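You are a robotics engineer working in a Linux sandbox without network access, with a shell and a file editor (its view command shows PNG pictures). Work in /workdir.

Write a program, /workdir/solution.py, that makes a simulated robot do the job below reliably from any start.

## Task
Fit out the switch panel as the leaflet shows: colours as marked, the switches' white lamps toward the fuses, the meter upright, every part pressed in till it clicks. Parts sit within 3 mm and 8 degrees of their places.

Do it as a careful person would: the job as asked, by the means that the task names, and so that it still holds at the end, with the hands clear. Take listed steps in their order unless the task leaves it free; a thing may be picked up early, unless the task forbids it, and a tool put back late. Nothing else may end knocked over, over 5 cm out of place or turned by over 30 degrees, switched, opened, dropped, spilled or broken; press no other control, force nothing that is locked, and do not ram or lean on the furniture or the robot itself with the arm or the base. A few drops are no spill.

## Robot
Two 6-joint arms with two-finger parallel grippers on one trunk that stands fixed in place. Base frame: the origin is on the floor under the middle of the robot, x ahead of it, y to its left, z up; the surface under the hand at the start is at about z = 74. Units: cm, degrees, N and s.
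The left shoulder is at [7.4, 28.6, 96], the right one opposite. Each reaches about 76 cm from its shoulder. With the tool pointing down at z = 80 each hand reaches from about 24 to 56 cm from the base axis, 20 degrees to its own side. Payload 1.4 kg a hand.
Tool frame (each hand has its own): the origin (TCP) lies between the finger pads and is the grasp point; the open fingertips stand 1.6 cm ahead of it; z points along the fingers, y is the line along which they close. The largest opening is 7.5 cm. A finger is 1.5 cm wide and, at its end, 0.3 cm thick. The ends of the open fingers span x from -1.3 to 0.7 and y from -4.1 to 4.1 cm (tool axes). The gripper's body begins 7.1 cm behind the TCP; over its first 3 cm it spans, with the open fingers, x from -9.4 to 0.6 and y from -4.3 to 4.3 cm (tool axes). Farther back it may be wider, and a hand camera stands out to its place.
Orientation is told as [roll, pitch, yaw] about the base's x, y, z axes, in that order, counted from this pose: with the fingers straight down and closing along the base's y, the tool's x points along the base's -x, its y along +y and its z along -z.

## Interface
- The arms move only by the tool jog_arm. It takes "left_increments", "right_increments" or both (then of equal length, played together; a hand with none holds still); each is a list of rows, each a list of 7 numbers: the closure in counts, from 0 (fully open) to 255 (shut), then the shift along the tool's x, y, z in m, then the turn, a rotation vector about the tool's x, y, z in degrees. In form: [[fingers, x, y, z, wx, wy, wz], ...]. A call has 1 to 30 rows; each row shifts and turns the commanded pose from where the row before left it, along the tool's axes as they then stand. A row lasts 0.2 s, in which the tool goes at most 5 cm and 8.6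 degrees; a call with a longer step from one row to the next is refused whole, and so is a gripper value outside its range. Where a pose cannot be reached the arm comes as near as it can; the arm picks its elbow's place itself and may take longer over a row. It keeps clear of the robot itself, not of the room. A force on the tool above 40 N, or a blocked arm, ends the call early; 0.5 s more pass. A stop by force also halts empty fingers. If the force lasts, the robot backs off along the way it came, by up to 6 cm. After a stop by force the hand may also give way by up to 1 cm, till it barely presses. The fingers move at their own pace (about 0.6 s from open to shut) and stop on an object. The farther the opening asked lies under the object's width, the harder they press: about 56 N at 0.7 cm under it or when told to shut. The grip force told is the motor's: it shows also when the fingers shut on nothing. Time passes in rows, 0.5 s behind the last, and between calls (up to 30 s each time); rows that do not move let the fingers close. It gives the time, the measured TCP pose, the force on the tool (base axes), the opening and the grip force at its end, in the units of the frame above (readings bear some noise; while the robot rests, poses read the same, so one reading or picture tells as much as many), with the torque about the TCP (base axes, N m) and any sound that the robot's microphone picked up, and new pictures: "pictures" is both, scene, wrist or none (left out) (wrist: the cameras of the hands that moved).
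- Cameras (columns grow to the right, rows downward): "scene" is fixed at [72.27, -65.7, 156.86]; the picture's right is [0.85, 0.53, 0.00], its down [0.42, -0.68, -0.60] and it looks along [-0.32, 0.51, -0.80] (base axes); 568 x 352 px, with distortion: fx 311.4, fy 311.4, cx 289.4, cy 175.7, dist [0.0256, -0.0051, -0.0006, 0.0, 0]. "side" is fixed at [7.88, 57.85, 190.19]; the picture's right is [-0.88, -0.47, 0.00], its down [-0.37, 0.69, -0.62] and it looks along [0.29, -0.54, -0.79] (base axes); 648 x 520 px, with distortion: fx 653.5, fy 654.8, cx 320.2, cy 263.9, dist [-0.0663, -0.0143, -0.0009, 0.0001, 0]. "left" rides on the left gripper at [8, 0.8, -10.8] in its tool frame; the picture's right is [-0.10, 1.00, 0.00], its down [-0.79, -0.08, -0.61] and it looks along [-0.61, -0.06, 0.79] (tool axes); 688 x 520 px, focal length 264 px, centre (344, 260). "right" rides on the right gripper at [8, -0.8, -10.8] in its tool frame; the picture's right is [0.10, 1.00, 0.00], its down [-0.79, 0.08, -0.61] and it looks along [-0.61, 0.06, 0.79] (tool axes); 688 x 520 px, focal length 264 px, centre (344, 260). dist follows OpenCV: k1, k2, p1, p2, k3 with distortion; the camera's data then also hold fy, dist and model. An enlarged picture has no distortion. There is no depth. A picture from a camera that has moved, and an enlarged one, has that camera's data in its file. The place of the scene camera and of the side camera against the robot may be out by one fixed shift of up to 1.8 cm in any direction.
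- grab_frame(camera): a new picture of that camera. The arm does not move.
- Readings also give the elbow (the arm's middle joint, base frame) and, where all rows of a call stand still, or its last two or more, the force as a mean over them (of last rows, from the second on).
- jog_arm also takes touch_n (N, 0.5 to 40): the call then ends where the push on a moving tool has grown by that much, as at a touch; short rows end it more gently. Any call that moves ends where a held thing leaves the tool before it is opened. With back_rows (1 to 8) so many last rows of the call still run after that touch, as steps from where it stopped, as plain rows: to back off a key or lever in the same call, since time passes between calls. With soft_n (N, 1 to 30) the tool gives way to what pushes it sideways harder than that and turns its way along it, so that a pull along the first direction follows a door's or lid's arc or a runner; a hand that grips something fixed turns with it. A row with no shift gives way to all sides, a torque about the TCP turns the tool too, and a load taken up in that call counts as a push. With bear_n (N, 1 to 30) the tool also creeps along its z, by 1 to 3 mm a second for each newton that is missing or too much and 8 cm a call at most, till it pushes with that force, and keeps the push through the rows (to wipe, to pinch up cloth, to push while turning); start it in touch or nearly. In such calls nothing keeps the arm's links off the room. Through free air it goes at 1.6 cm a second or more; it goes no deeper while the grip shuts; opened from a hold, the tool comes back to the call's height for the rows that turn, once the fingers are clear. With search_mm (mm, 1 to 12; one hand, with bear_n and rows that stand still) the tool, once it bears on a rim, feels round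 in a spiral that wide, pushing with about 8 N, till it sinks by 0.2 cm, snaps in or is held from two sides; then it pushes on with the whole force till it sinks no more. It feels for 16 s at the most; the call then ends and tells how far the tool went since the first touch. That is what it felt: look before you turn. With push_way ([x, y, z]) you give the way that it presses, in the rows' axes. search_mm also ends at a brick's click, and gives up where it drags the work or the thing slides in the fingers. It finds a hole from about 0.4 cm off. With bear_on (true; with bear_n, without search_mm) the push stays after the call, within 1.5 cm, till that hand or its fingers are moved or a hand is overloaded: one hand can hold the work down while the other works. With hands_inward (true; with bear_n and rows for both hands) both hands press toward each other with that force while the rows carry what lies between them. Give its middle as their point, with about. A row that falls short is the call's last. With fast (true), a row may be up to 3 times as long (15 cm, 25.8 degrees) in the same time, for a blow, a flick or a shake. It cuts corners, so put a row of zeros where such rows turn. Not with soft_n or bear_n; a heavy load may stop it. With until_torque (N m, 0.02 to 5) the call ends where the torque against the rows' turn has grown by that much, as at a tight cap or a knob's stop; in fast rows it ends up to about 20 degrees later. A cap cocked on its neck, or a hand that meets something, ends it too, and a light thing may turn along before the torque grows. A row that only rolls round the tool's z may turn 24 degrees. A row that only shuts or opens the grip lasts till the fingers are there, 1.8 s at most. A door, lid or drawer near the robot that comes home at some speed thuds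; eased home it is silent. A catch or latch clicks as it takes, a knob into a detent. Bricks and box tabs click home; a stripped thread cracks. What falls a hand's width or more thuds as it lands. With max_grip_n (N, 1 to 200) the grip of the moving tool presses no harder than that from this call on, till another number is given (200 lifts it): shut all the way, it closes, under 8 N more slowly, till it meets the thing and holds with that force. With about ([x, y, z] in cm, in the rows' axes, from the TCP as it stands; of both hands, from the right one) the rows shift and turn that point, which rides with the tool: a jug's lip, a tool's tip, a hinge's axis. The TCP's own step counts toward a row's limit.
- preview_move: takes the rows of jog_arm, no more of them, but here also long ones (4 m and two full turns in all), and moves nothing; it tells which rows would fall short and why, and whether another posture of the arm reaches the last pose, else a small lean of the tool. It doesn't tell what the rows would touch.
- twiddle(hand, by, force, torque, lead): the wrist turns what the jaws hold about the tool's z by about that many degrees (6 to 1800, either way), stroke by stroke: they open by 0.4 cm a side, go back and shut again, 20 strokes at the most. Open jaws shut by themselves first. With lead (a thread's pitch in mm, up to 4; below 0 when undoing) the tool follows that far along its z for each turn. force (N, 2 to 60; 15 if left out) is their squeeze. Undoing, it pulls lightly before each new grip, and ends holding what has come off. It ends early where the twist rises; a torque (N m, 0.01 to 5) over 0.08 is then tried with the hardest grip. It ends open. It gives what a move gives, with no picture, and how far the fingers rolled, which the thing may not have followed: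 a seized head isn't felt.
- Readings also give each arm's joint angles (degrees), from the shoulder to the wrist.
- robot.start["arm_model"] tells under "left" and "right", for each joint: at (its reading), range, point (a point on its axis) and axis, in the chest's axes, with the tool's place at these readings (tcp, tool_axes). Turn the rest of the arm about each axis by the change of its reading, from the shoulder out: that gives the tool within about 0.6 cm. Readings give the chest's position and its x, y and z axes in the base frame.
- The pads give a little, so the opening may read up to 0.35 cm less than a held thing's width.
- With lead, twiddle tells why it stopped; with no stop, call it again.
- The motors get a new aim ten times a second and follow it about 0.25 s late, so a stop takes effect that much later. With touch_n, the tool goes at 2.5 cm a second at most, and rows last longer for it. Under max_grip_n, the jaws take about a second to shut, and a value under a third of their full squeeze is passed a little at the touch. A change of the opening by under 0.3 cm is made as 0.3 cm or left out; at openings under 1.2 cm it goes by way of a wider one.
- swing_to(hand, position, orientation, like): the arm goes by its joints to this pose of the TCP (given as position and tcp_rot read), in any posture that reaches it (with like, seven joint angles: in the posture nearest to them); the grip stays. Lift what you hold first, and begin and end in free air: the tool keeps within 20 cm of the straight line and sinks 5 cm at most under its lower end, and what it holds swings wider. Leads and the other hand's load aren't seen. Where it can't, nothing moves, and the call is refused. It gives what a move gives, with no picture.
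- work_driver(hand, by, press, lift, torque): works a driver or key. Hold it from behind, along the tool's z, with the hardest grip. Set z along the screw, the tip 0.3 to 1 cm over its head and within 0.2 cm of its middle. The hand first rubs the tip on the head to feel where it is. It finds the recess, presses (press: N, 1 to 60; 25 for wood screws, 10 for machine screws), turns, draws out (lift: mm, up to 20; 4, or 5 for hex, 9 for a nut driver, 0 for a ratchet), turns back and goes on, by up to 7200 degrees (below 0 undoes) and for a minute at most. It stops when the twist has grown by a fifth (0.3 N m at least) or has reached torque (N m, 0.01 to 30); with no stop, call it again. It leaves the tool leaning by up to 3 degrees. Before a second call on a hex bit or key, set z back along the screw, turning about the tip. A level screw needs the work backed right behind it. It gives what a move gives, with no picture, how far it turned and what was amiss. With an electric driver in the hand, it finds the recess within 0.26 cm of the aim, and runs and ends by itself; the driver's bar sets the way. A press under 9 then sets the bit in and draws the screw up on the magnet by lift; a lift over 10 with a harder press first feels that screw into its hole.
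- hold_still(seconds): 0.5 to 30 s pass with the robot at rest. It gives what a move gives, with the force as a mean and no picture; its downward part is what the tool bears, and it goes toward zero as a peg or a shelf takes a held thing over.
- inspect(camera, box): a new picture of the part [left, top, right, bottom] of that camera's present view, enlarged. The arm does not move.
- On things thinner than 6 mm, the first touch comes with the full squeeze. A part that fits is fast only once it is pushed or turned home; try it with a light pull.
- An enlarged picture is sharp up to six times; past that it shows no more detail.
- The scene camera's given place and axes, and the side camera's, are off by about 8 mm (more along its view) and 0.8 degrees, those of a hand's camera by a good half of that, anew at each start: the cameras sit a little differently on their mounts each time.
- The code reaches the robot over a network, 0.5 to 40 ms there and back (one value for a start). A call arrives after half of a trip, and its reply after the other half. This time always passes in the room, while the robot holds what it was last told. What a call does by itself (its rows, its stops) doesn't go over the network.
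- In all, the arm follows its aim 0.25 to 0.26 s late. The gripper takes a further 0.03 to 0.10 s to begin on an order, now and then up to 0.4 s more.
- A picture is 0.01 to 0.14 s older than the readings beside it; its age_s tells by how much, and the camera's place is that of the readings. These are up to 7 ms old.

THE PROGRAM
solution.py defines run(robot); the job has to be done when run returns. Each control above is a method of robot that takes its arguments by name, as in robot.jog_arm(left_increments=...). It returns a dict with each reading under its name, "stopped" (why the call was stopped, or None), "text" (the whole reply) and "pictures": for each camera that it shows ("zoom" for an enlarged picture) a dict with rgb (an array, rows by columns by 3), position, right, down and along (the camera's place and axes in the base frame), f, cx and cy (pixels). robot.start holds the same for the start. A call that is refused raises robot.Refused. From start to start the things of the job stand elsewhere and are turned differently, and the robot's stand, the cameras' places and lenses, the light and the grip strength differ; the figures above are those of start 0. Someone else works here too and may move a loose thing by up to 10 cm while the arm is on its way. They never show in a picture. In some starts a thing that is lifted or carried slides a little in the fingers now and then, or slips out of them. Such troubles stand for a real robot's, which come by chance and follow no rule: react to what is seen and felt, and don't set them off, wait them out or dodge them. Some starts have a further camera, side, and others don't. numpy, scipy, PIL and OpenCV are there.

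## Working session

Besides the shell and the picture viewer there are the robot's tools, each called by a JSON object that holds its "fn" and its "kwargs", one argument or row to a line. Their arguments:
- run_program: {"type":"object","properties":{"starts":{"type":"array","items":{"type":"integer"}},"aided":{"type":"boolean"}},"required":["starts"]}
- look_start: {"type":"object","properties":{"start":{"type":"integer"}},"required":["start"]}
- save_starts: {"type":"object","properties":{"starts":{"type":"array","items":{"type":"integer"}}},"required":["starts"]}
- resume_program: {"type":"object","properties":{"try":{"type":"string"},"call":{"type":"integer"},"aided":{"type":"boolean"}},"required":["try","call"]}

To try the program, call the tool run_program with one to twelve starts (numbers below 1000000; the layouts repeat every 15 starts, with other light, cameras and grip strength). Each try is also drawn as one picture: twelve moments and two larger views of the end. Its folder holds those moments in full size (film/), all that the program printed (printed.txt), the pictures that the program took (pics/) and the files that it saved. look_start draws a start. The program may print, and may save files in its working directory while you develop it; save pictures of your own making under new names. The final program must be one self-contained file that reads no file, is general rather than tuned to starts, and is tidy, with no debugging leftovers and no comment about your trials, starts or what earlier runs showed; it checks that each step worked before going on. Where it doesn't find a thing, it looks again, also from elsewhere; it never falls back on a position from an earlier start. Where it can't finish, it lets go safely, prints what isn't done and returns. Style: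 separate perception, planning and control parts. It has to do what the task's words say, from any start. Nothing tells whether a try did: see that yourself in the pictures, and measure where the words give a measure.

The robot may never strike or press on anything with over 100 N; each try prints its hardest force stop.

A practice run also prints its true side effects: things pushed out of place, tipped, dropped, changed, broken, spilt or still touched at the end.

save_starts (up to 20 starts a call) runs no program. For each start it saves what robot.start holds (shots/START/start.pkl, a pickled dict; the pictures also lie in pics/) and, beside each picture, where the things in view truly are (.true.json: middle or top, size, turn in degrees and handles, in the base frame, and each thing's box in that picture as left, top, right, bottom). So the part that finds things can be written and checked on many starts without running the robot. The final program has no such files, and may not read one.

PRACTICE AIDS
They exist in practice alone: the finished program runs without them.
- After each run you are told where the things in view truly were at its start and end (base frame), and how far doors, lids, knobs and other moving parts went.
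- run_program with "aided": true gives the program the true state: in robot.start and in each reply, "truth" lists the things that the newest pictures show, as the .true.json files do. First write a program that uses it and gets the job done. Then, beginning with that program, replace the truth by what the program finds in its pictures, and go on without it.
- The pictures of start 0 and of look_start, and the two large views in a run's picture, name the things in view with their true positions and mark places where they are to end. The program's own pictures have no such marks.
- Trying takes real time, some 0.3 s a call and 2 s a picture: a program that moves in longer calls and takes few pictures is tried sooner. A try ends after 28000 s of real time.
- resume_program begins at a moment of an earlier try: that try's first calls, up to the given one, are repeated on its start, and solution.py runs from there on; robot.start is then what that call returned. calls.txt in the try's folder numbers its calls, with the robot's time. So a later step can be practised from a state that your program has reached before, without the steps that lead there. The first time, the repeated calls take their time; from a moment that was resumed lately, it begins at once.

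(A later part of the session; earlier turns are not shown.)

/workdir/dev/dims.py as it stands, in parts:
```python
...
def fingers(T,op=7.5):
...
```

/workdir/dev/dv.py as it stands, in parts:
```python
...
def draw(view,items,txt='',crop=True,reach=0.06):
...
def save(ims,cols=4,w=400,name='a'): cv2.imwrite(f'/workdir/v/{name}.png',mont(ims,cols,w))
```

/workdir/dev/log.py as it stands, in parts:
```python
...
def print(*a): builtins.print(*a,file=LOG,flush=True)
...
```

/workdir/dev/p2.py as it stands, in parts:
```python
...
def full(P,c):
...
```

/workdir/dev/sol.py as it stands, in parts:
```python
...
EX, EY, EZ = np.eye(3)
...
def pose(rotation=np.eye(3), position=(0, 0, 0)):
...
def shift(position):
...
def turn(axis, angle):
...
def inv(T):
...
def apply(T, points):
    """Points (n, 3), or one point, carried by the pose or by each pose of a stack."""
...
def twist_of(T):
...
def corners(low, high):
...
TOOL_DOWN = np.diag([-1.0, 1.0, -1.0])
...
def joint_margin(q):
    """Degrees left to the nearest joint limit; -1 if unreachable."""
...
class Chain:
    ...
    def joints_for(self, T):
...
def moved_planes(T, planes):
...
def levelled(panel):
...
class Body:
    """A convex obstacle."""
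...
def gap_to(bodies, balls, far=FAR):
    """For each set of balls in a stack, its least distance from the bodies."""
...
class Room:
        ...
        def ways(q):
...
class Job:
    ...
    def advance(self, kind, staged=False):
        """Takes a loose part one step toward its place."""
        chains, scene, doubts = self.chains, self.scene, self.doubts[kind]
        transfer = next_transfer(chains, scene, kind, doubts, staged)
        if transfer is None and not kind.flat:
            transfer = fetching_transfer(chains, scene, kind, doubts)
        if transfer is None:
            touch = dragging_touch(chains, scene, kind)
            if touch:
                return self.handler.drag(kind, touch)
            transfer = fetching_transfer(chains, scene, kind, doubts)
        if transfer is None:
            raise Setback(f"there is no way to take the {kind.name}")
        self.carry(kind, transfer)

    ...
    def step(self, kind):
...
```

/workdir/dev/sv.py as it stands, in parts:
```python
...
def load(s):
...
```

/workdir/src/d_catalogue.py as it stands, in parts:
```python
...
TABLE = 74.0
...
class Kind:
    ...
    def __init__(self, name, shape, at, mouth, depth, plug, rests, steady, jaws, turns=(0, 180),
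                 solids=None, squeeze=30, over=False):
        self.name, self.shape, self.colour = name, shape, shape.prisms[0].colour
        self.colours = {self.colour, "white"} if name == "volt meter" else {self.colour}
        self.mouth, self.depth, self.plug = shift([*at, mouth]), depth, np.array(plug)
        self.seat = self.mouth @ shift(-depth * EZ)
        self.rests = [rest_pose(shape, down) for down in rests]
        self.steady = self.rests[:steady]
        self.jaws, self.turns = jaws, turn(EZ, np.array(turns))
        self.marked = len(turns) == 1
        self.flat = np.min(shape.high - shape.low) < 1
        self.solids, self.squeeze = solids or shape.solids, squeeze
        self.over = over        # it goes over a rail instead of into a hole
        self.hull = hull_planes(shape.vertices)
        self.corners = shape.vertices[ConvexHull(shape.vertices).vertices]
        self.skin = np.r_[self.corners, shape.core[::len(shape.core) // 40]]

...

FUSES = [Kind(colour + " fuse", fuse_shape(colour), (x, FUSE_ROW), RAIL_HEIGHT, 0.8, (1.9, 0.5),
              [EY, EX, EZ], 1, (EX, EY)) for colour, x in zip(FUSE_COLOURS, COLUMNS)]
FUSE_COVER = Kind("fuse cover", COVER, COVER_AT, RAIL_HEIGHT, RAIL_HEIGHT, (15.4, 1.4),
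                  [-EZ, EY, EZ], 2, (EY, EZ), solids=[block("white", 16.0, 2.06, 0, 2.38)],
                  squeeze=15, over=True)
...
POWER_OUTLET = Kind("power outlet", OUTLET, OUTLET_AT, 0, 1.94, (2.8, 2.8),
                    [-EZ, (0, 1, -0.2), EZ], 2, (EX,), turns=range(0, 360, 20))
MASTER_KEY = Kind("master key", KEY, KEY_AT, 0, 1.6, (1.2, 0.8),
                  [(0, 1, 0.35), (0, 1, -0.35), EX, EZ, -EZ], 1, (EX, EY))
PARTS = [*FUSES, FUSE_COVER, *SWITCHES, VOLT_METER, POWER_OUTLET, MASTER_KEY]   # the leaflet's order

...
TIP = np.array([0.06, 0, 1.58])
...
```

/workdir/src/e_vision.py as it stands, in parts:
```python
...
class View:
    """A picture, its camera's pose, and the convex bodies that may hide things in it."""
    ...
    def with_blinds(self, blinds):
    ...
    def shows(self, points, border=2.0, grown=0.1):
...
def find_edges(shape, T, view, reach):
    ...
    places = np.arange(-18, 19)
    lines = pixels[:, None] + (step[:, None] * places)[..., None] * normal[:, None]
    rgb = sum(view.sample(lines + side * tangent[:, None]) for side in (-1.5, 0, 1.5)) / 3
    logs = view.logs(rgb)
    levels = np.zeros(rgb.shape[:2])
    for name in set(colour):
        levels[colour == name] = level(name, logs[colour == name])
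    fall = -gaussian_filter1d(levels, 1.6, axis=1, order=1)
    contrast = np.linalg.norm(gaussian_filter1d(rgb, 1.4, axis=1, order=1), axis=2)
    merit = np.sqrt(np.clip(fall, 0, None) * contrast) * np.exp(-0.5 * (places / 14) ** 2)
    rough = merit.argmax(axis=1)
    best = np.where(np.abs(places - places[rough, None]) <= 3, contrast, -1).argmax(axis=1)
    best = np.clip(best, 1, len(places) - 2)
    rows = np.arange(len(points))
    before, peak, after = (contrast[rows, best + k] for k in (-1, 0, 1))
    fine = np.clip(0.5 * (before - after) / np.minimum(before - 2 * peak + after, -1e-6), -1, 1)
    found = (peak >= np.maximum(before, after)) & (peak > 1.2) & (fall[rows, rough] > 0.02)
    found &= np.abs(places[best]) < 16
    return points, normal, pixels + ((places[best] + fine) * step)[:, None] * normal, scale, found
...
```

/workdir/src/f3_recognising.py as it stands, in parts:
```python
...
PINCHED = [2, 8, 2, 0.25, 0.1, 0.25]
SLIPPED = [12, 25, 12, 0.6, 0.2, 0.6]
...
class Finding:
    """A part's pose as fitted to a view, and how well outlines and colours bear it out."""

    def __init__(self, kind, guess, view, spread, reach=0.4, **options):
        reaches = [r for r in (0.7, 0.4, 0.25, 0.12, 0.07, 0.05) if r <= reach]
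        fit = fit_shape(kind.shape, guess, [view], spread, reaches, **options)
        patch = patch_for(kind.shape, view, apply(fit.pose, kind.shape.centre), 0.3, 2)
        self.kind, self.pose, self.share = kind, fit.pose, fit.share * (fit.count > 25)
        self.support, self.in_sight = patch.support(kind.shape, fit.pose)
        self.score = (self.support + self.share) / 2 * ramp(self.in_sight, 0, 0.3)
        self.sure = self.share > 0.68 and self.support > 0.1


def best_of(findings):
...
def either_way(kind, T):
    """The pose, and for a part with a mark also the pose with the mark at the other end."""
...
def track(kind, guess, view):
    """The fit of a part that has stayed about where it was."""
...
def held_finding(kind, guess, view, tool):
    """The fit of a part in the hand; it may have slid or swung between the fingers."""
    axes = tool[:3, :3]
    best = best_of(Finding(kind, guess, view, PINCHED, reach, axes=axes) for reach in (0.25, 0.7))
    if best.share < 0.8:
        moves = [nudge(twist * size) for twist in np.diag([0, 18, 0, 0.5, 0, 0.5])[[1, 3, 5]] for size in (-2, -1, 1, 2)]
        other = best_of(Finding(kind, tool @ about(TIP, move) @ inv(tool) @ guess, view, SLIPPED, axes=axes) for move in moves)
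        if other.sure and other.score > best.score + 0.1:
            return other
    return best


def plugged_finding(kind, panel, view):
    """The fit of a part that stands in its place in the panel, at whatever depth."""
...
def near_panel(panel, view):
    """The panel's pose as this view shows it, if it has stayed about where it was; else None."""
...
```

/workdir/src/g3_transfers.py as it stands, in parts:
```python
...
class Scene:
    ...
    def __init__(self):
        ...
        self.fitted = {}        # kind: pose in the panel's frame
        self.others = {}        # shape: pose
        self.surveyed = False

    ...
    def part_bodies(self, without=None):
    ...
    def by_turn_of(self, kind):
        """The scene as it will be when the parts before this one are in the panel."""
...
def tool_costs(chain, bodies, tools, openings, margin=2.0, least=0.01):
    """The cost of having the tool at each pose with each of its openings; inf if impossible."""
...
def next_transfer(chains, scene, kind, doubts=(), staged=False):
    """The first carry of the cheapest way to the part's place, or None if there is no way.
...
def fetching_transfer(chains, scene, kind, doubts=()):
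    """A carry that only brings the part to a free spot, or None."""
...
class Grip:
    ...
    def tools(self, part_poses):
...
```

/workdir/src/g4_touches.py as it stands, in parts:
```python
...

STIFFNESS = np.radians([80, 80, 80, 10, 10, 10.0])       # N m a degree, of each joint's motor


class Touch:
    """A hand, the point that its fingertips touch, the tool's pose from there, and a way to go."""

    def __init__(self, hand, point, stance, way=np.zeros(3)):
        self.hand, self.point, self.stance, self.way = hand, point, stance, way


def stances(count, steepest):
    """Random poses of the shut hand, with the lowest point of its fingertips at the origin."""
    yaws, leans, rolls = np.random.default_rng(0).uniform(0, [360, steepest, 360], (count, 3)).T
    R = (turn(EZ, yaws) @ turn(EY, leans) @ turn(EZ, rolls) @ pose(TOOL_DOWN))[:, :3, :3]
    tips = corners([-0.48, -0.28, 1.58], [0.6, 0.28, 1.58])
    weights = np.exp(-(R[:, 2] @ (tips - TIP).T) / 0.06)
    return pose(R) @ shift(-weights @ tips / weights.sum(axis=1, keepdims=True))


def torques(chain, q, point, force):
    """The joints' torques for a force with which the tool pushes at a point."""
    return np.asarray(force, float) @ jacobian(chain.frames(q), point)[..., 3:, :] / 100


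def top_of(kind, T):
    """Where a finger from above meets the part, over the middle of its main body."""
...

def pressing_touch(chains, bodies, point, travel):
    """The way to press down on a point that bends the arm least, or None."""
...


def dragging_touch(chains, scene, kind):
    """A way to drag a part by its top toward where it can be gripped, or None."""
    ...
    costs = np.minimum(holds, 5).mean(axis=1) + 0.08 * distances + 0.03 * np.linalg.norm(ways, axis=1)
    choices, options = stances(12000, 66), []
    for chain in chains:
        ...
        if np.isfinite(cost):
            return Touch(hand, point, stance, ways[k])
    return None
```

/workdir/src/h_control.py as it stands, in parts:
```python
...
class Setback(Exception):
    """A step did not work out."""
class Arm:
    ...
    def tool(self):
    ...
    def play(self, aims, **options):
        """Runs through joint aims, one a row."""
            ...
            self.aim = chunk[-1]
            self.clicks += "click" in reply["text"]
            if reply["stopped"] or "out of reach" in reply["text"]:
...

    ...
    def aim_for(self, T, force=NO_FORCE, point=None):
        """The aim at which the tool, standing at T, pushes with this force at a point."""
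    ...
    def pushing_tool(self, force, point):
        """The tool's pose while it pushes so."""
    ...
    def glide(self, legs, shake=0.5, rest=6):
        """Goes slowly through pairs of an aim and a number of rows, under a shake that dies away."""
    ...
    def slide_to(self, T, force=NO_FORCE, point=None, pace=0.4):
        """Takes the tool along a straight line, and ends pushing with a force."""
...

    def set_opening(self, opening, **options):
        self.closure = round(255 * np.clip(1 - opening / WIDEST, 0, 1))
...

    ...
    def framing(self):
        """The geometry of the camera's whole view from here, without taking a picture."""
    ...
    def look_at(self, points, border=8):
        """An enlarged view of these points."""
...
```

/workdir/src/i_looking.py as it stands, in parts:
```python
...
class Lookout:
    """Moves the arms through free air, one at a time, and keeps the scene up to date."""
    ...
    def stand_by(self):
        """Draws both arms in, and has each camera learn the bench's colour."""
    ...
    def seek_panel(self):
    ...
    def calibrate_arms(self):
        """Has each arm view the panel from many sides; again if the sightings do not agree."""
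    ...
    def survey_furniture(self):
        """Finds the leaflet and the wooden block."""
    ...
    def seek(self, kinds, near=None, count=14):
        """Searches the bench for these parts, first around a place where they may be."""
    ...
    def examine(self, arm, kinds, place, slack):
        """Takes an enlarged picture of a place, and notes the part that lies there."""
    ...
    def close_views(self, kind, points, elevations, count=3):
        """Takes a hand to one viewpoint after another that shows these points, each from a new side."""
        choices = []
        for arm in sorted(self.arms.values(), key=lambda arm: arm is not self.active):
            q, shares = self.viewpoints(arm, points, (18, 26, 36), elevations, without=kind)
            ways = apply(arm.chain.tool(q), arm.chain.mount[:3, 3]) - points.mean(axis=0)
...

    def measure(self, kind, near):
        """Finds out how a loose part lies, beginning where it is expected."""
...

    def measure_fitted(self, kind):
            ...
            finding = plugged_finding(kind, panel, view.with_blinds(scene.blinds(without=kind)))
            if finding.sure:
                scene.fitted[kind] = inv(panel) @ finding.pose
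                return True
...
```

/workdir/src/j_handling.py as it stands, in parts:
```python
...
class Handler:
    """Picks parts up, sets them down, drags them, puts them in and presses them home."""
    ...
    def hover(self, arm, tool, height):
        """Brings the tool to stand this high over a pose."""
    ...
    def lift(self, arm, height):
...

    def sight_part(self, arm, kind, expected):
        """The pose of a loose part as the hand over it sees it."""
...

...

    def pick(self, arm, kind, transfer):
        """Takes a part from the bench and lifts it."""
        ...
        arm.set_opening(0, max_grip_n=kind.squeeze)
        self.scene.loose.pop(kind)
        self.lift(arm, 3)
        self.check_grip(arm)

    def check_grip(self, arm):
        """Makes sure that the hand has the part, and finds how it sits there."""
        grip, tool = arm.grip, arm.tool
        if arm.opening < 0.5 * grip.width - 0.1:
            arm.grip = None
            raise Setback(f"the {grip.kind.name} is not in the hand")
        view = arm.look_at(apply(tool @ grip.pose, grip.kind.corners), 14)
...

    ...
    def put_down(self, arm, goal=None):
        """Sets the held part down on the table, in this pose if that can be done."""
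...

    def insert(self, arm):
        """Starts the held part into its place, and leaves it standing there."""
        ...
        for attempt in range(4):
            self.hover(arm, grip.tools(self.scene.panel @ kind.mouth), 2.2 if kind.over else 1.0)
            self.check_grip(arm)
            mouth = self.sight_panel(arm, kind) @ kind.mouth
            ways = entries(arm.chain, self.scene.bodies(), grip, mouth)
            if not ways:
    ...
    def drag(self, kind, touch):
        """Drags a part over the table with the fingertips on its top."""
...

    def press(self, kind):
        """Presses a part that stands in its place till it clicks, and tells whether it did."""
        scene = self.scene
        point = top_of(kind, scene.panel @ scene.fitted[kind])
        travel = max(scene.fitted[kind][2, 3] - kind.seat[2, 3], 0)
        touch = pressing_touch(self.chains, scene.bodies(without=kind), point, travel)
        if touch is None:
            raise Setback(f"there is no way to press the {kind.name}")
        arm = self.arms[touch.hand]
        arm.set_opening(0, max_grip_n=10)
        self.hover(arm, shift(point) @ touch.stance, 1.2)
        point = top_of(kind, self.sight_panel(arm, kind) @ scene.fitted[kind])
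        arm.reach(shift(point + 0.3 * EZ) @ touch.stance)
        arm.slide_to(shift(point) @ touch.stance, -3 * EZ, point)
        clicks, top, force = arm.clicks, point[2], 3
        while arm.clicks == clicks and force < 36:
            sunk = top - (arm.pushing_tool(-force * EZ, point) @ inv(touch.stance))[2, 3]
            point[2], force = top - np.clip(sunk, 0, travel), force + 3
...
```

```bash
cd /workdir && python3 - <<'EOF'
import re
def sub(f,a,b,n=1):
    t=open(f).read()
    assert t.count(a)>=1,(f,a)
    assert n!=1 or t.count(a)==1,(f,a,t.count(a))
    open(f,'w').write(t.replace(a,b))
sub('src/h_control.py','self.clicks += "click" in reply["text"]','self.clicks += "snap" in reply["text"] or "click" in reply["text"]')
sub('src/d_catalogue.py','RAIL_HEIGHT, 0.8, (1.9, 0.5)','RAIL_HEIGHT, 0.92, (1.9, 0.5)')
sub('src/d_catalogue.py','solids=None, squeeze=30, over=False):','solids=None, squeeze=30, over=False, hollow=0.0):')
sub('src/d_catalogue.py','''        self.over = over        # it goes over a rail instead of into a hole
''','''        self.over = over        # it goes over a rail instead of into a hole
        self.hollow = hollow    # the gap that the fingertips leave when they press on its top
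''')
sub('src/d_catalogue.py','turns=range(0, 360, 20))','turns=range(0, 360, 20), hollow=2.5)')
sub('src/d_catalogue.py','-EZ], 1, (EX, EY))\nPARTS','-EZ], 1, (EX, EY), squeeze=60)\nPARTS')
sub('src/e_vision.py','''    contrast = np.linalg.norm(gaussian_filter1d(rgb, 1.4, axis=1, order=1), axis=2)
''','''    contrast = np.linalg.norm(gaussian_filter1d(rgb, 1.4, axis=1, order=1), axis=2)
    fall[colour == "metal"] = np.abs(fall[colour == "metal"])       # it may mirror light or dark
''')
t=open('src/g4_touches.py').read()
a=t.index('class Touch:');b=t.index('def torques(')
t=t[:a]+'''class Touch:
    """A hand, the point that its fingertips touch, and the tool's pose from there.

    A drag has a way to go; a press has the strength that the arm can keep up in this stance.
    """

    def __init__(self, hand, point, stance, way=None, strength=None):
        self.hand, self.point, self.stance, self.way, self.strength = hand, point, stance, way, strength


def stances(count, steepest, rolled):
    """Random poses of the hand in which its fingertips bear on the origin; level unless rolled."""
    yaws, leans, rolls = np.random.default_rng(0).uniform(0, [360, steepest, 360], (count, 3)).T
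    rolls = rolls if rolled else 180 * (rolls > 180)
    R = (turn(EZ, yaws) @ turn(EY, leans) @ turn(EZ, rolls) @ pose(TOOL_DOWN))[:, :3, :3]
    tips = corners([-0.48, -0.28, 1.58], [0.6, 0.28, 1.58])
    weights = np.exp(-(R[:, 2] @ (tips - TIP).T) / 0.06)
    lowest = weights @ tips / weights.sum(axis=1, keepdims=True)
    return pose(R) @ shift(-lowest if rolled else -(lowest + TIP) / 2)


'''+t[b:]
a=t.index('def pressing_touch(');b=t.index('def dragging_touch(')
t=t[:a]+'''def pressing_touch(chains, scene, kind):
    """The way to press a part home in which the arm is strongest and least apt to slip, or None."""
    point = top_of(kind, scene.panel @ scene.fitted[kind])
    bodies, choices = scene.bodies(without=kind), stances(4000, 42, rolled=False)
    along = np.abs(choices[:, :3, 0] @ scene.panel[:3, 0]) * (kind.plug[1] < 1.5)
    best, lowest = None, np.inf
    for chain in chains:
        q = chain.joints_for(shift(point) @ choices)
        strengths = np.min(FULL_TORQUE / (np.abs(torques(chain, q, point, -EZ)) + 1e-9), axis=1)
        costs = np.where(joint_margin(q) > 4, 150 / strengths + along ** 2, np.inf)
        kept = np.argsort(costs)[:300]
        costs = costs[kept] + sum(tool_costs(chain, bodies, shift(place) @ choices[kept], np.full(len(kept), kind.hollow), 4)
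                                  for place in (point + EZ, top_of(kind, scene.panel @ kind.seat))) / 2
        if costs.min() < lowest:
            k = kept[costs.argmin()]
            best, lowest = Touch(chain.hand, point, choices[k], strength=min(strengths[k], 33)), costs.min()
    return best


'''+t[b:]
t=t.replace('stances(12000, 66)','stances(12000, 66, rolled=True)').replace('Touch(hand, point, stance, ways[k])','Touch(hand, point, stance, way=ways[k])')
t=t.replace('''of each joint's motor
''','''of each joint's motor
FULL_TORQUE = STIFFNESS * [9.6, 9.6, 9.6, 12, 12, 12]    # held for long, more counts as a blocked arm
''')
open('src/g4_touches.py','w').write(t)

sub('src/g3_transfers.py','''        self.others = {}        # shape: pose
''','''        self.lost = {}          # kind: the place where it was last
        self.others = {}        # shape: pose
''')

t=open('src/j_handling.py').read()
a=t.index('    def sight_part(');b=t.index('    def pick(')
t=t[:a]+'''    def sight_part(self, arm, kind, expected, least=0.15):
        """The pose of a loose part as the hand over it sees it, if at least this share is in sight."""
        view = arm.look_at(apply(expected, kind.corners), 14).with_blinds(self.scene.blinds(without=kind))
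        finding = track(kind, expected, view)
        if finding.sure:
            return finding.pose
        if finding.in_sight > least and (finding.support < 0.1 or finding.share < 0.5):
            raise Setback(f"the {kind.name} is not where it was")
        return expected

    def sight_panel(self, arm, kind):
        """The panel's pose as the hand over a part's place sees it; None if it had to be sought."""
        scene = self.scene
        blinds = [body.planes for body in scene.part_bodies()]
        if arm.grip:
            blinds.append(moved_planes(arm.tool @ arm.grip.pose, arm.grip.kind.hull))
        around = apply(scene.panel @ kind.mouth, corners([-7, -5, 0], [7, 5, 0]))
        for look in (lambda: arm.look_at(around), arm.look):
            panel = near_panel(scene.panel, look().with_blinds(blinds))
            if panel is not None:
                scene.panel = levelled(panel)
                return panel
        self.lookout.seek_panel()
        return None

'''+t[b:]
t=t.replace('''        if finding.sure:
            grip.pose = inv(tool) @ finding.pose''','''        if finding.sure:
            grip.pose = inv(tool) @ finding.pose''')
t=t.replace('''            self.hover(arm, grip.tools(self.scene.panel @ kind.mouth), 2.2 if kind.over else 1.0)
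            self.check_grip(arm)
            mouth = self.sight_panel(arm, kind) @ kind.mouth
''','''            tool = grip.tools(self.scene.panel @ kind.mouth)
            eye_height = (tool @ arm.chain.mount)[2, 3] - self.scene.panel[2, 3]
            self.hover(arm, tool, max(2.2 if kind.over else 1.0, 4.5 - eye_height))
            self.check_grip(arm)
            panel = self.sight_panel(arm, kind)
            if panel is None:
                continue
            mouth = panel @ kind.mouth
''')
a=t.index('    def press(')
t=t[:a]+'''    def press(self, kind):
        """Presses a part that stands in its place till it clicks, or with all the arm's strength."""
        scene = self.scene
        touch = pressing_touch(self.chains, scene, kind)
        if touch is None:
            raise Setback(f"there is no way to press the {kind.name}")
        arm = self.arms[touch.hand]
        arm.set_opening(kind.hollow, max_grip_n=10)
        self.hover(arm, shift(touch.point) @ touch.stance, 1.2)
        panel = self.sight_panel(arm, kind)
        if panel is None:
            raise Setback("the panel is not where it was")
        point = top_of(kind, panel @ scene.fitted[kind])
        arm.reach(shift(point + 0.4 * EZ) @ touch.stance)
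        arm.bear_down(touch, point, max(scene.fitted[kind][2, 3] - kind.seat[2, 3], 0))
        self.lift(arm, 2.5)
'''
open('src/j_handling.py','w').write(t)

sub('src/h_control.py','''    def set_opening(self''','''    def bear_down(self, touch, point, travel):
        """Presses on a point that may sink so far: harder and harder till a click, at last in jabs."""
        clicks, top, force = self.clicks, point[2], 3

        def aim(force):
            return self.aim_for(shift(point) @ touch.stance, -force * EZ, point)

        self.slide_to(shift(point) @ touch.stance, -force * EZ, point)
        for harder in np.linspace(force, touch.strength, 8)[1:]:
            sunk = top - (self.pushing_tool(-force * EZ, point) @ inv(touch.stance))[2, 3]
            point, force = np.r_[point[:2], top - np.clip(sunk, 0, travel)], harder
            self.glide([(aim(force), 3)], shake=0.25, rest=3)
            if self.clicks > clicks:
                break
        for jab in ([7, 7], [7, 14, 14, 7]):
            if self.clicks == clicks:
                self.play([aim(force + extra) for extra in jab + [0]])
        self.glide([(aim(0), 3 + int(force / 4))], shake=0, rest=1)

    def set_opening(self''')

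t=open('src/i_looking.py').read()
t=t.replace('''        choices = []
        for arm in sorted(self.arms.values(), key=lambda arm: arm is not self.active):
            q, shares''','''        arm, choices = self.active, []
        if arm and np.linalg.norm(arm.framing().eye - points.mean(axis=0)) < 25 and np.mean(
                arm.framing().with_blinds(self.scene.blinds(without=kind)).shows(points, 20, 0.2)) > 0.75:
            yield arm
        for arm in self.arms.values():
            q, shares''')
t=t.replace('"""Takes a hand to one viewpoint after another that shows these points, each from a new side."""','"""Gives a hand that sees these points: where it stands, and then from one new side after another."""')
a=t.index('    def measure(self')
t=t[:a]+'''    def measure(self, kind):
        """Finds out how a loose part lies, beginning where it is expected."""
        scene = self.scene
        expected = scene.loose.pop(kind, None)
        if expected is not None:
            scene.lost[kind] = apply(expected, kind.shape.centre)
        near = scene.lost.get(kind)
        if near is not None:
            points = near + corners([-2, -2, 0], [2, 2, 0.5]) if expected is None else apply(expected, kind.skin)
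            for arm in self.close_views(kind, points[points[:, 2] > TABLE + 0.2], (55, 70, 85), count=1):
                if expected is not None:
                    view = arm.look_at(apply(expected, kind.corners), 14).with_blinds(scene.blinds())
                    finding = best_of(track(kind, T, view) for T in either_way(kind, expected))
                    if finding.share > 0.8 and finding.sure and finding.in_sight > 0.6:
                        scene.loose[kind] = finding.pose
                        return
                if self.examine(arm, [kind], near, 3.5):
                    return
        self.seek([kind], near)
        if kind not in scene.loose:
            raise Setback(f"the {kind.name} is not to be seen")

    def measure_fitted(self, kind):
        """Finds out how a part stands in its place, and tells whether it is there."""
        scene = self.scene
        place = scene.panel @ scene.fitted[kind]
        points = apply(place, kind.skin)
        for arm in self.close_views(kind, points[points[:, 2] > points[:, 2].max() - 0.3], (40, 55)):
            reach = kind.shape.radius + 3
            view = arm.look_at(place[:3, 3] + corners([-reach, -reach, 0.8], [reach, reach, 2]))
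            panel = near_panel(scene.panel, view.with_blinds(body.planes for body in scene.part_bodies()))
            if panel is None:
                panel = near_panel(scene.panel, arm.look().with_blinds(body.planes for body in scene.part_bodies()))
            if panel is None:
                self.seek_panel()
                raise Setback("the panel is not where it was")
            scene.panel = levelled(panel)
            finding = plugged_finding(kind, panel, view.with_blinds(scene.blinds(without=kind)))
            if finding.sure:
                scene.fitted[kind] = inv(panel) @ finding.pose
                return True
        return False
'''
open('src/i_looking.py','w').write(t)
EOF
cat > src/k_job.py <<'EOF'
# =============================================================================================
# The job: from the first look to the last part
# =============================================================================================


class Job:
    """Takes the parts to their places in the leaflet's order, and gets over setbacks on the way."""

    def __init__(self, robot):
        self.lookout = Lookout(robot)
        self.handler = Handler(self.lookout)
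        self.scene, self.chains, self.arms = self.lookout.scene, self.lookout.chains, self.lookout.arms
        self.troubles = (Setback, robot.Refused, ValueError)
        self.doubts = {kind: [] for kind in PARTS}
        self.presses = dict.fromkeys(PARTS, 0)
        self.clicked, self.done = set(), set()

    def attempt(self, step, *arguments):
        """Carries out a step and tells whether it worked; if not, the hands are freed."""
        try:
            step(*arguments)
            return True
        except self.troubles as trouble:
            print(f"Setback: {trouble}")
        for arm in sorted(self.arms.values(), key=lambda arm: arm is not self.lookout.active):
            for _ in range(3):
                try:
                    self.handler.free_hand(arm)
                    break
                except self.troubles as trouble:
                    print(f"Setback: {trouble}")
        return False

    def survey(self):
        self.lookout.stand_by()
        self.lookout.calibrate_arms()
        self.lookout.survey_furniture()
        self.lookout.seek(PARTS)
        self.scene.surveyed = True

    def carry(self, kind, transfer):
        arm = self.arms[transfer.hand]
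        self.doubts[kind].append(transfer)
        self.handler.pick(arm, kind, transfer)
        if transfer.purpose == "fit":
            self.handler.insert(arm)
        else:
            self.handler.put_down(arm, transfer.goal)
        self.doubts[kind].pop()

    def advance(self, kind, staged=False):
        """Takes a loose part one step toward its place, or a neighbour out of the way."""
        self.lookout.measure(kind)
        move = next_move(self.chains, self.scene, kind, self.doubts[kind], staged)
        if move is None:
            for other in neighbours(self.scene, kind):
                self.lookout.measure(other)
                move = next_move(self.chains, self.scene, other, self.doubts[other], staged=True)
                if move is not None:
                    kind = other
                    break
        if move is None:
            raise Setback(f"there is no way to take the {kind.name}")
        if isinstance(move, Touch):
            self.handler.drag(kind, move)
        else:
            self.carry(kind, move)

    def clear_ahead(self):
        """Fetches the parts that those before them, once in the panel, would put out of reach."""
        for kind in PARTS[1:]:
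            for _ in range(3):
                if not shut_in(self.chains, self.scene, kind):
                    break
                self.attempt(self.advance, kind, True)

    def push_home(self, kind):
        """Looks how a part stands in its place, and presses it unless it is home."""
        seen = self.lookout.measure_fitted(kind)
        proud = self.scene.fitted[kind][2, 3] - kind.seat[2, 3]
        if kind in self.clicked and (proud < 0.25 or not seen or self.presses[kind] > 1):
            self.done.add(kind)
        elif not seen:
            self.scene.lost[kind] = apply(self.scene.panel @ self.scene.fitted.pop(kind), kind.shape.centre)
        elif proud < 0.15 and self.presses[kind] > 1:
            self.done.add(kind)
        else:
            self.presses[kind] += 1
            self.handler.press(kind)

    def fit(self, kind):
        for _ in range(16):
            clicks = sum(arm.clicks for arm in self.arms.values())
            self.attempt(self.push_home if kind in self.scene.fitted else self.advance, kind)
            if kind in self.scene.fitted and sum(arm.clicks for arm in self.arms.values()) > clicks:
                self.clicked.add(kind)
            if kind in self.done:
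                return

    def work(self):
        if any(self.attempt(self.survey) for _ in range(3)):
            self.clear_ahead()
            for kind in PARTS:
                if kind is not FUSE_COVER or self.done.issuperset(FUSES):
                    self.fit(kind)
        self.attempt(self.lookout.park)
        return [kind for kind in PARTS if kind not in self.done]


def run(robot):
    left_over = Job(robot).work()
    if left_over:
        print("Not done: " + ", ".join(kind.name for kind in left_over))
    else:
        print("All parts are in the panel and pressed home.")
EOF
cat >> src/g4_touches.py <<'EOF'


def next_move(chains, scene, kind, doubts, staged):
    """The carry or the drag that takes a loose part on toward its place, or None."""
    return (next_transfer(chains, scene, kind, doubts, staged)
            or not kind.flat and fetching_transfer(chains, scene, kind, doubts)
            or dragging_touch(chains, scene, kind)
            or kind.flat and fetching_transfer(chains, scene, kind, doubts)
            or None)


def neighbours(scene, kind):
    """The other loose parts that lie close to this one, the nearest first."""
    skin = np.c_[apply(scene.loose[kind], kind.skin), np.zeros(len(kind.skin))]
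    gaps = {other: gap_to([Body(T, other.hull, other.corners)], skin, far=12)
            for other, T in scene.loose.items() if other is not kind}
    return sorted((other for other in gaps if gaps[other] < 12), key=gaps.get)


def shut_in(chains, scene, kind):
    """Whether a loose part lies so close to the panel that it can't be taken when its turn comes."""
    if kind not in scene.loose:
        return False
    x, y, _ = apply(inv(scene.panel) @ scene.loose[kind], kind.shape.centre)
    return abs(x) < 24 and y > -9 and next_transfer(chains, scene.by_turn_of(kind), kind) is None
EOF
python3 - <<'EOF'
def sub(f,a,b,n=1):
    t=open(f).read()
    assert t.count(a)==1,(f,a,t.count(a))
    open(f,'w').write(t.replace(a,b))
f='/workdir/src/j_handling.py'
sub(f,'''        if arm.opening < 0.5 * grip.width - 0.1:
            arm.grip = None
''','''        if arm.opening < 0.5 * grip.width - 0.1:
            self.scene.lost[grip.kind], arm.grip = apply(tool, TIP) * [1, 1, 0] + (TABLE + 0.6) * EZ, None
''')
sub(f,'''    def insert(self, arm):''','''    def free_hand(self, arm):
        """After a setback: lifts the hand clear, and sets down what it still holds."""
        if arm is self.lookout.active:
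            self.lift(arm, 2.5)
        if arm.grip:
            self.check_grip(arm)
            self.put_down(arm)

    def insert(self, arm):''')
sub(f,'''        self.scene.loose.pop(kind)
''','''        self.scene.lost[kind] = apply(self.scene.loose.pop(kind), kind.shape.centre)
''')
f='/workdir/src/f3_recognising.py'
sub(f,'''    def __init__(self, kind, guess, view, spread, reach=0.4, **options):''','''    def __init__(self, kind, guess, view, spread, reach=0.4, least_support=0.1, **options):''')
sub(f,'self.support > 0.1\n','self.support > least_support\n')
sub(f,'''    """The fit of a part in the hand; it may have slid or swung between the fingers."""
    axes = tool[:3, :3]
    best = best_of(Finding(kind, guess, view, PINCHED, reach, axes=axes) for reach in (0.25, 0.7))
''','''    """The fit of a part in the hand; it may have slid or swung, and its colours may be in shade."""
    options = dict(least_support=-0.6, axes=tool[:3, :3])
    best = best_of(Finding(kind, guess, view, PINCHED, reach, **options) for reach in (0.25, 0.7))
''')
sub(f,'view, SLIPPED, axes=axes)','view, SLIPPED, **options)')
EOF
python3 build.py && cat > dev/q12.py <<'EOF'
from dv import *
import glob
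K={k.name:k for k in PARTS};ims=[]
for f in sorted(glob.glob('/workdir/runs/023_*/f*.pkl')):
    name,kn,v,arrs=pickle.load(open(f,'rb'))
    if name!='held_finding': continue
    v=View(*v);r=held_finding(K[kn],arrs[0],v,arrs[1])
    print(f[-18:],kn,f'su{r.support:.2f} sh{r.share:.2f}',twist_of(inv(arrs[0])@r.pose))
    if r.share<.85: ims.append(draw(v,[(K[kn].shape,r.pose)],f'{r.share:.2f}'))
save(ims,5,380)
EOF
cd dev && python3 q12.py
```

```text
2500 lines
23_start0/f017.pkl yellow fuse su0.62 sh1.00 [-0.46 -0.42 -0.04  0.01  0.03 -0.05]
23_start0/f018.pkl yellow fuse su0.39 sh0.96 [-0.36 -0.1  -0.21  0.    0.01 -0.01]
23_start0/f023.pkl yellow fuse su0.75 sh1.00 [ 2.19  0.67  0.44 -0.02 -0.01 -0.  ]
23_start0/f024.pkl yellow fuse su-0.19 sh0.91 [ 0.64  0.14  0.34  0.    0.03 -0.  ]
23_start0/f038.pkl blue fuse su0.67 sh1.00 [ 2.26  1.41  0.31 -0.04 -0.03 -0.05]
23_start0/f039.pkl blue fuse su-0.20 sh0.86 [ 0.48 -0.13  0.29  0.01  0.    0.  ]
23_start0/f050.pkl power outlet su0.70 sh0.96 [ 0.37  0.34  0.01 -0.03  0.03  0.04]
23_start0/f051.pkl power outlet su0.78 sh0.80 [-0.31  0.06  0.02 -0.   -0.02  0.02]
3_start11/f025.pkl blue switch su0.23 sh0.84 [ 0.5  -0.34  0.13  0.01  0.    0.  ]
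3_start11/f026.pkl blue switch su0.49 sh0.93 [-0.12 -0.33 -0.07  0.01 -0.    0.01]
3_start11/f031.pkl blue switch su0.75 sh0.90 [ 0.46 -0.95  0.71  0.03  0.03  0.  ]
3_start11/f032.pkl blue switch su0.28 sh0.90 [ 0.08  0.29 -0.17 -0.02 -0.01 -0.  ]
3_start11/f038.pkl blue switch su0.35 sh0.92 [ 0.16 -0.74 -0.32  0.03  0.01  0.01]
3_start11/f039.pkl blue switch su0.59 sh0.97 [-0.37  0.42 -0.07 -0.01 -0.04  0.03]
3_start11/f049.pkl volt meter su0.71 sh1.00 [ 0.09 -0.19  0.02 -0.    0.01 -0.01]
3_start11/f050.pkl volt meter su0.64 sh0.88 [ 0.06  0.21  0.13 -0.01  0.01 -0.01]
23_start7/f016.pkl master key su0.47 sh0.97 [-0.21  0.1  -0.38 -0.   -0.08 -0.12]
23_start7/f017.pkl master key su0.58 sh1.00 [-0.54  0.26 -0.23 -0.   -0.08 -0.1 ]
23_start7/f021.pkl master key su0.84 sh1.00 [-0.23 -0.25 -0.82  0.   -0.   -0.01]
23_start7/f022.pkl master key su-0.08 sh0.75 [ 0.58 -0.17  0.23 -0.01  0.1   0.02]
23_start7/f025.pkl master key su0.27 sh0.86 [-5.99  0.07 -0.17 -0.01 -0.32  0.03]
23_start7/f028.pkl master key su0.54 sh0.86 [-0.95  0.04 -0.09 -0.   -0.09 -0.02]
23_start7/f029.pkl master key su0.84 sh1.00 [ 0.23 -0.11  0.52  0.01 -0.01 -0.01]
23_start7/f033.pkl master key su0.11 sh0.00 [-0.42 -0.09 -0.15  0.   -0.17  0.09]
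23_start7/f034.pkl master key su0.09 sh0.00 [-0.49 -0.05 -0.08  0.   -0.17  0.09]
23_start7/f038.pkl master key su0.84 sh0.98 [-0.92 -0.16  1.01  0.02  0.01  0.02]
23_start7/f039.pkl master key su-0.09 sh0.73 [ 0.54 -0.28  0.59  0.02  0.04 -0.  ]
23_start7/f045.pkl fuse cover su0.40 sh0.51 [ 2.99 -2.62 -1.14 -0.04  0.09  0.34]
23_start7/f046.pkl fuse cover su0.47 sh0.80 [ 8.46  1.12 -1.3  -0.07  0.31 -0.24]
23_start7/f051.pkl fuse cover su0.55 sh0.81 [-0.    0.08 -0.04 -0.04 -0.01 -0.  ]
23_start7/f052.pkl fuse cover su0.52 sh0.85 [ 0.01 -4.48 -0.1   0.25  0.01 -0.27]
```

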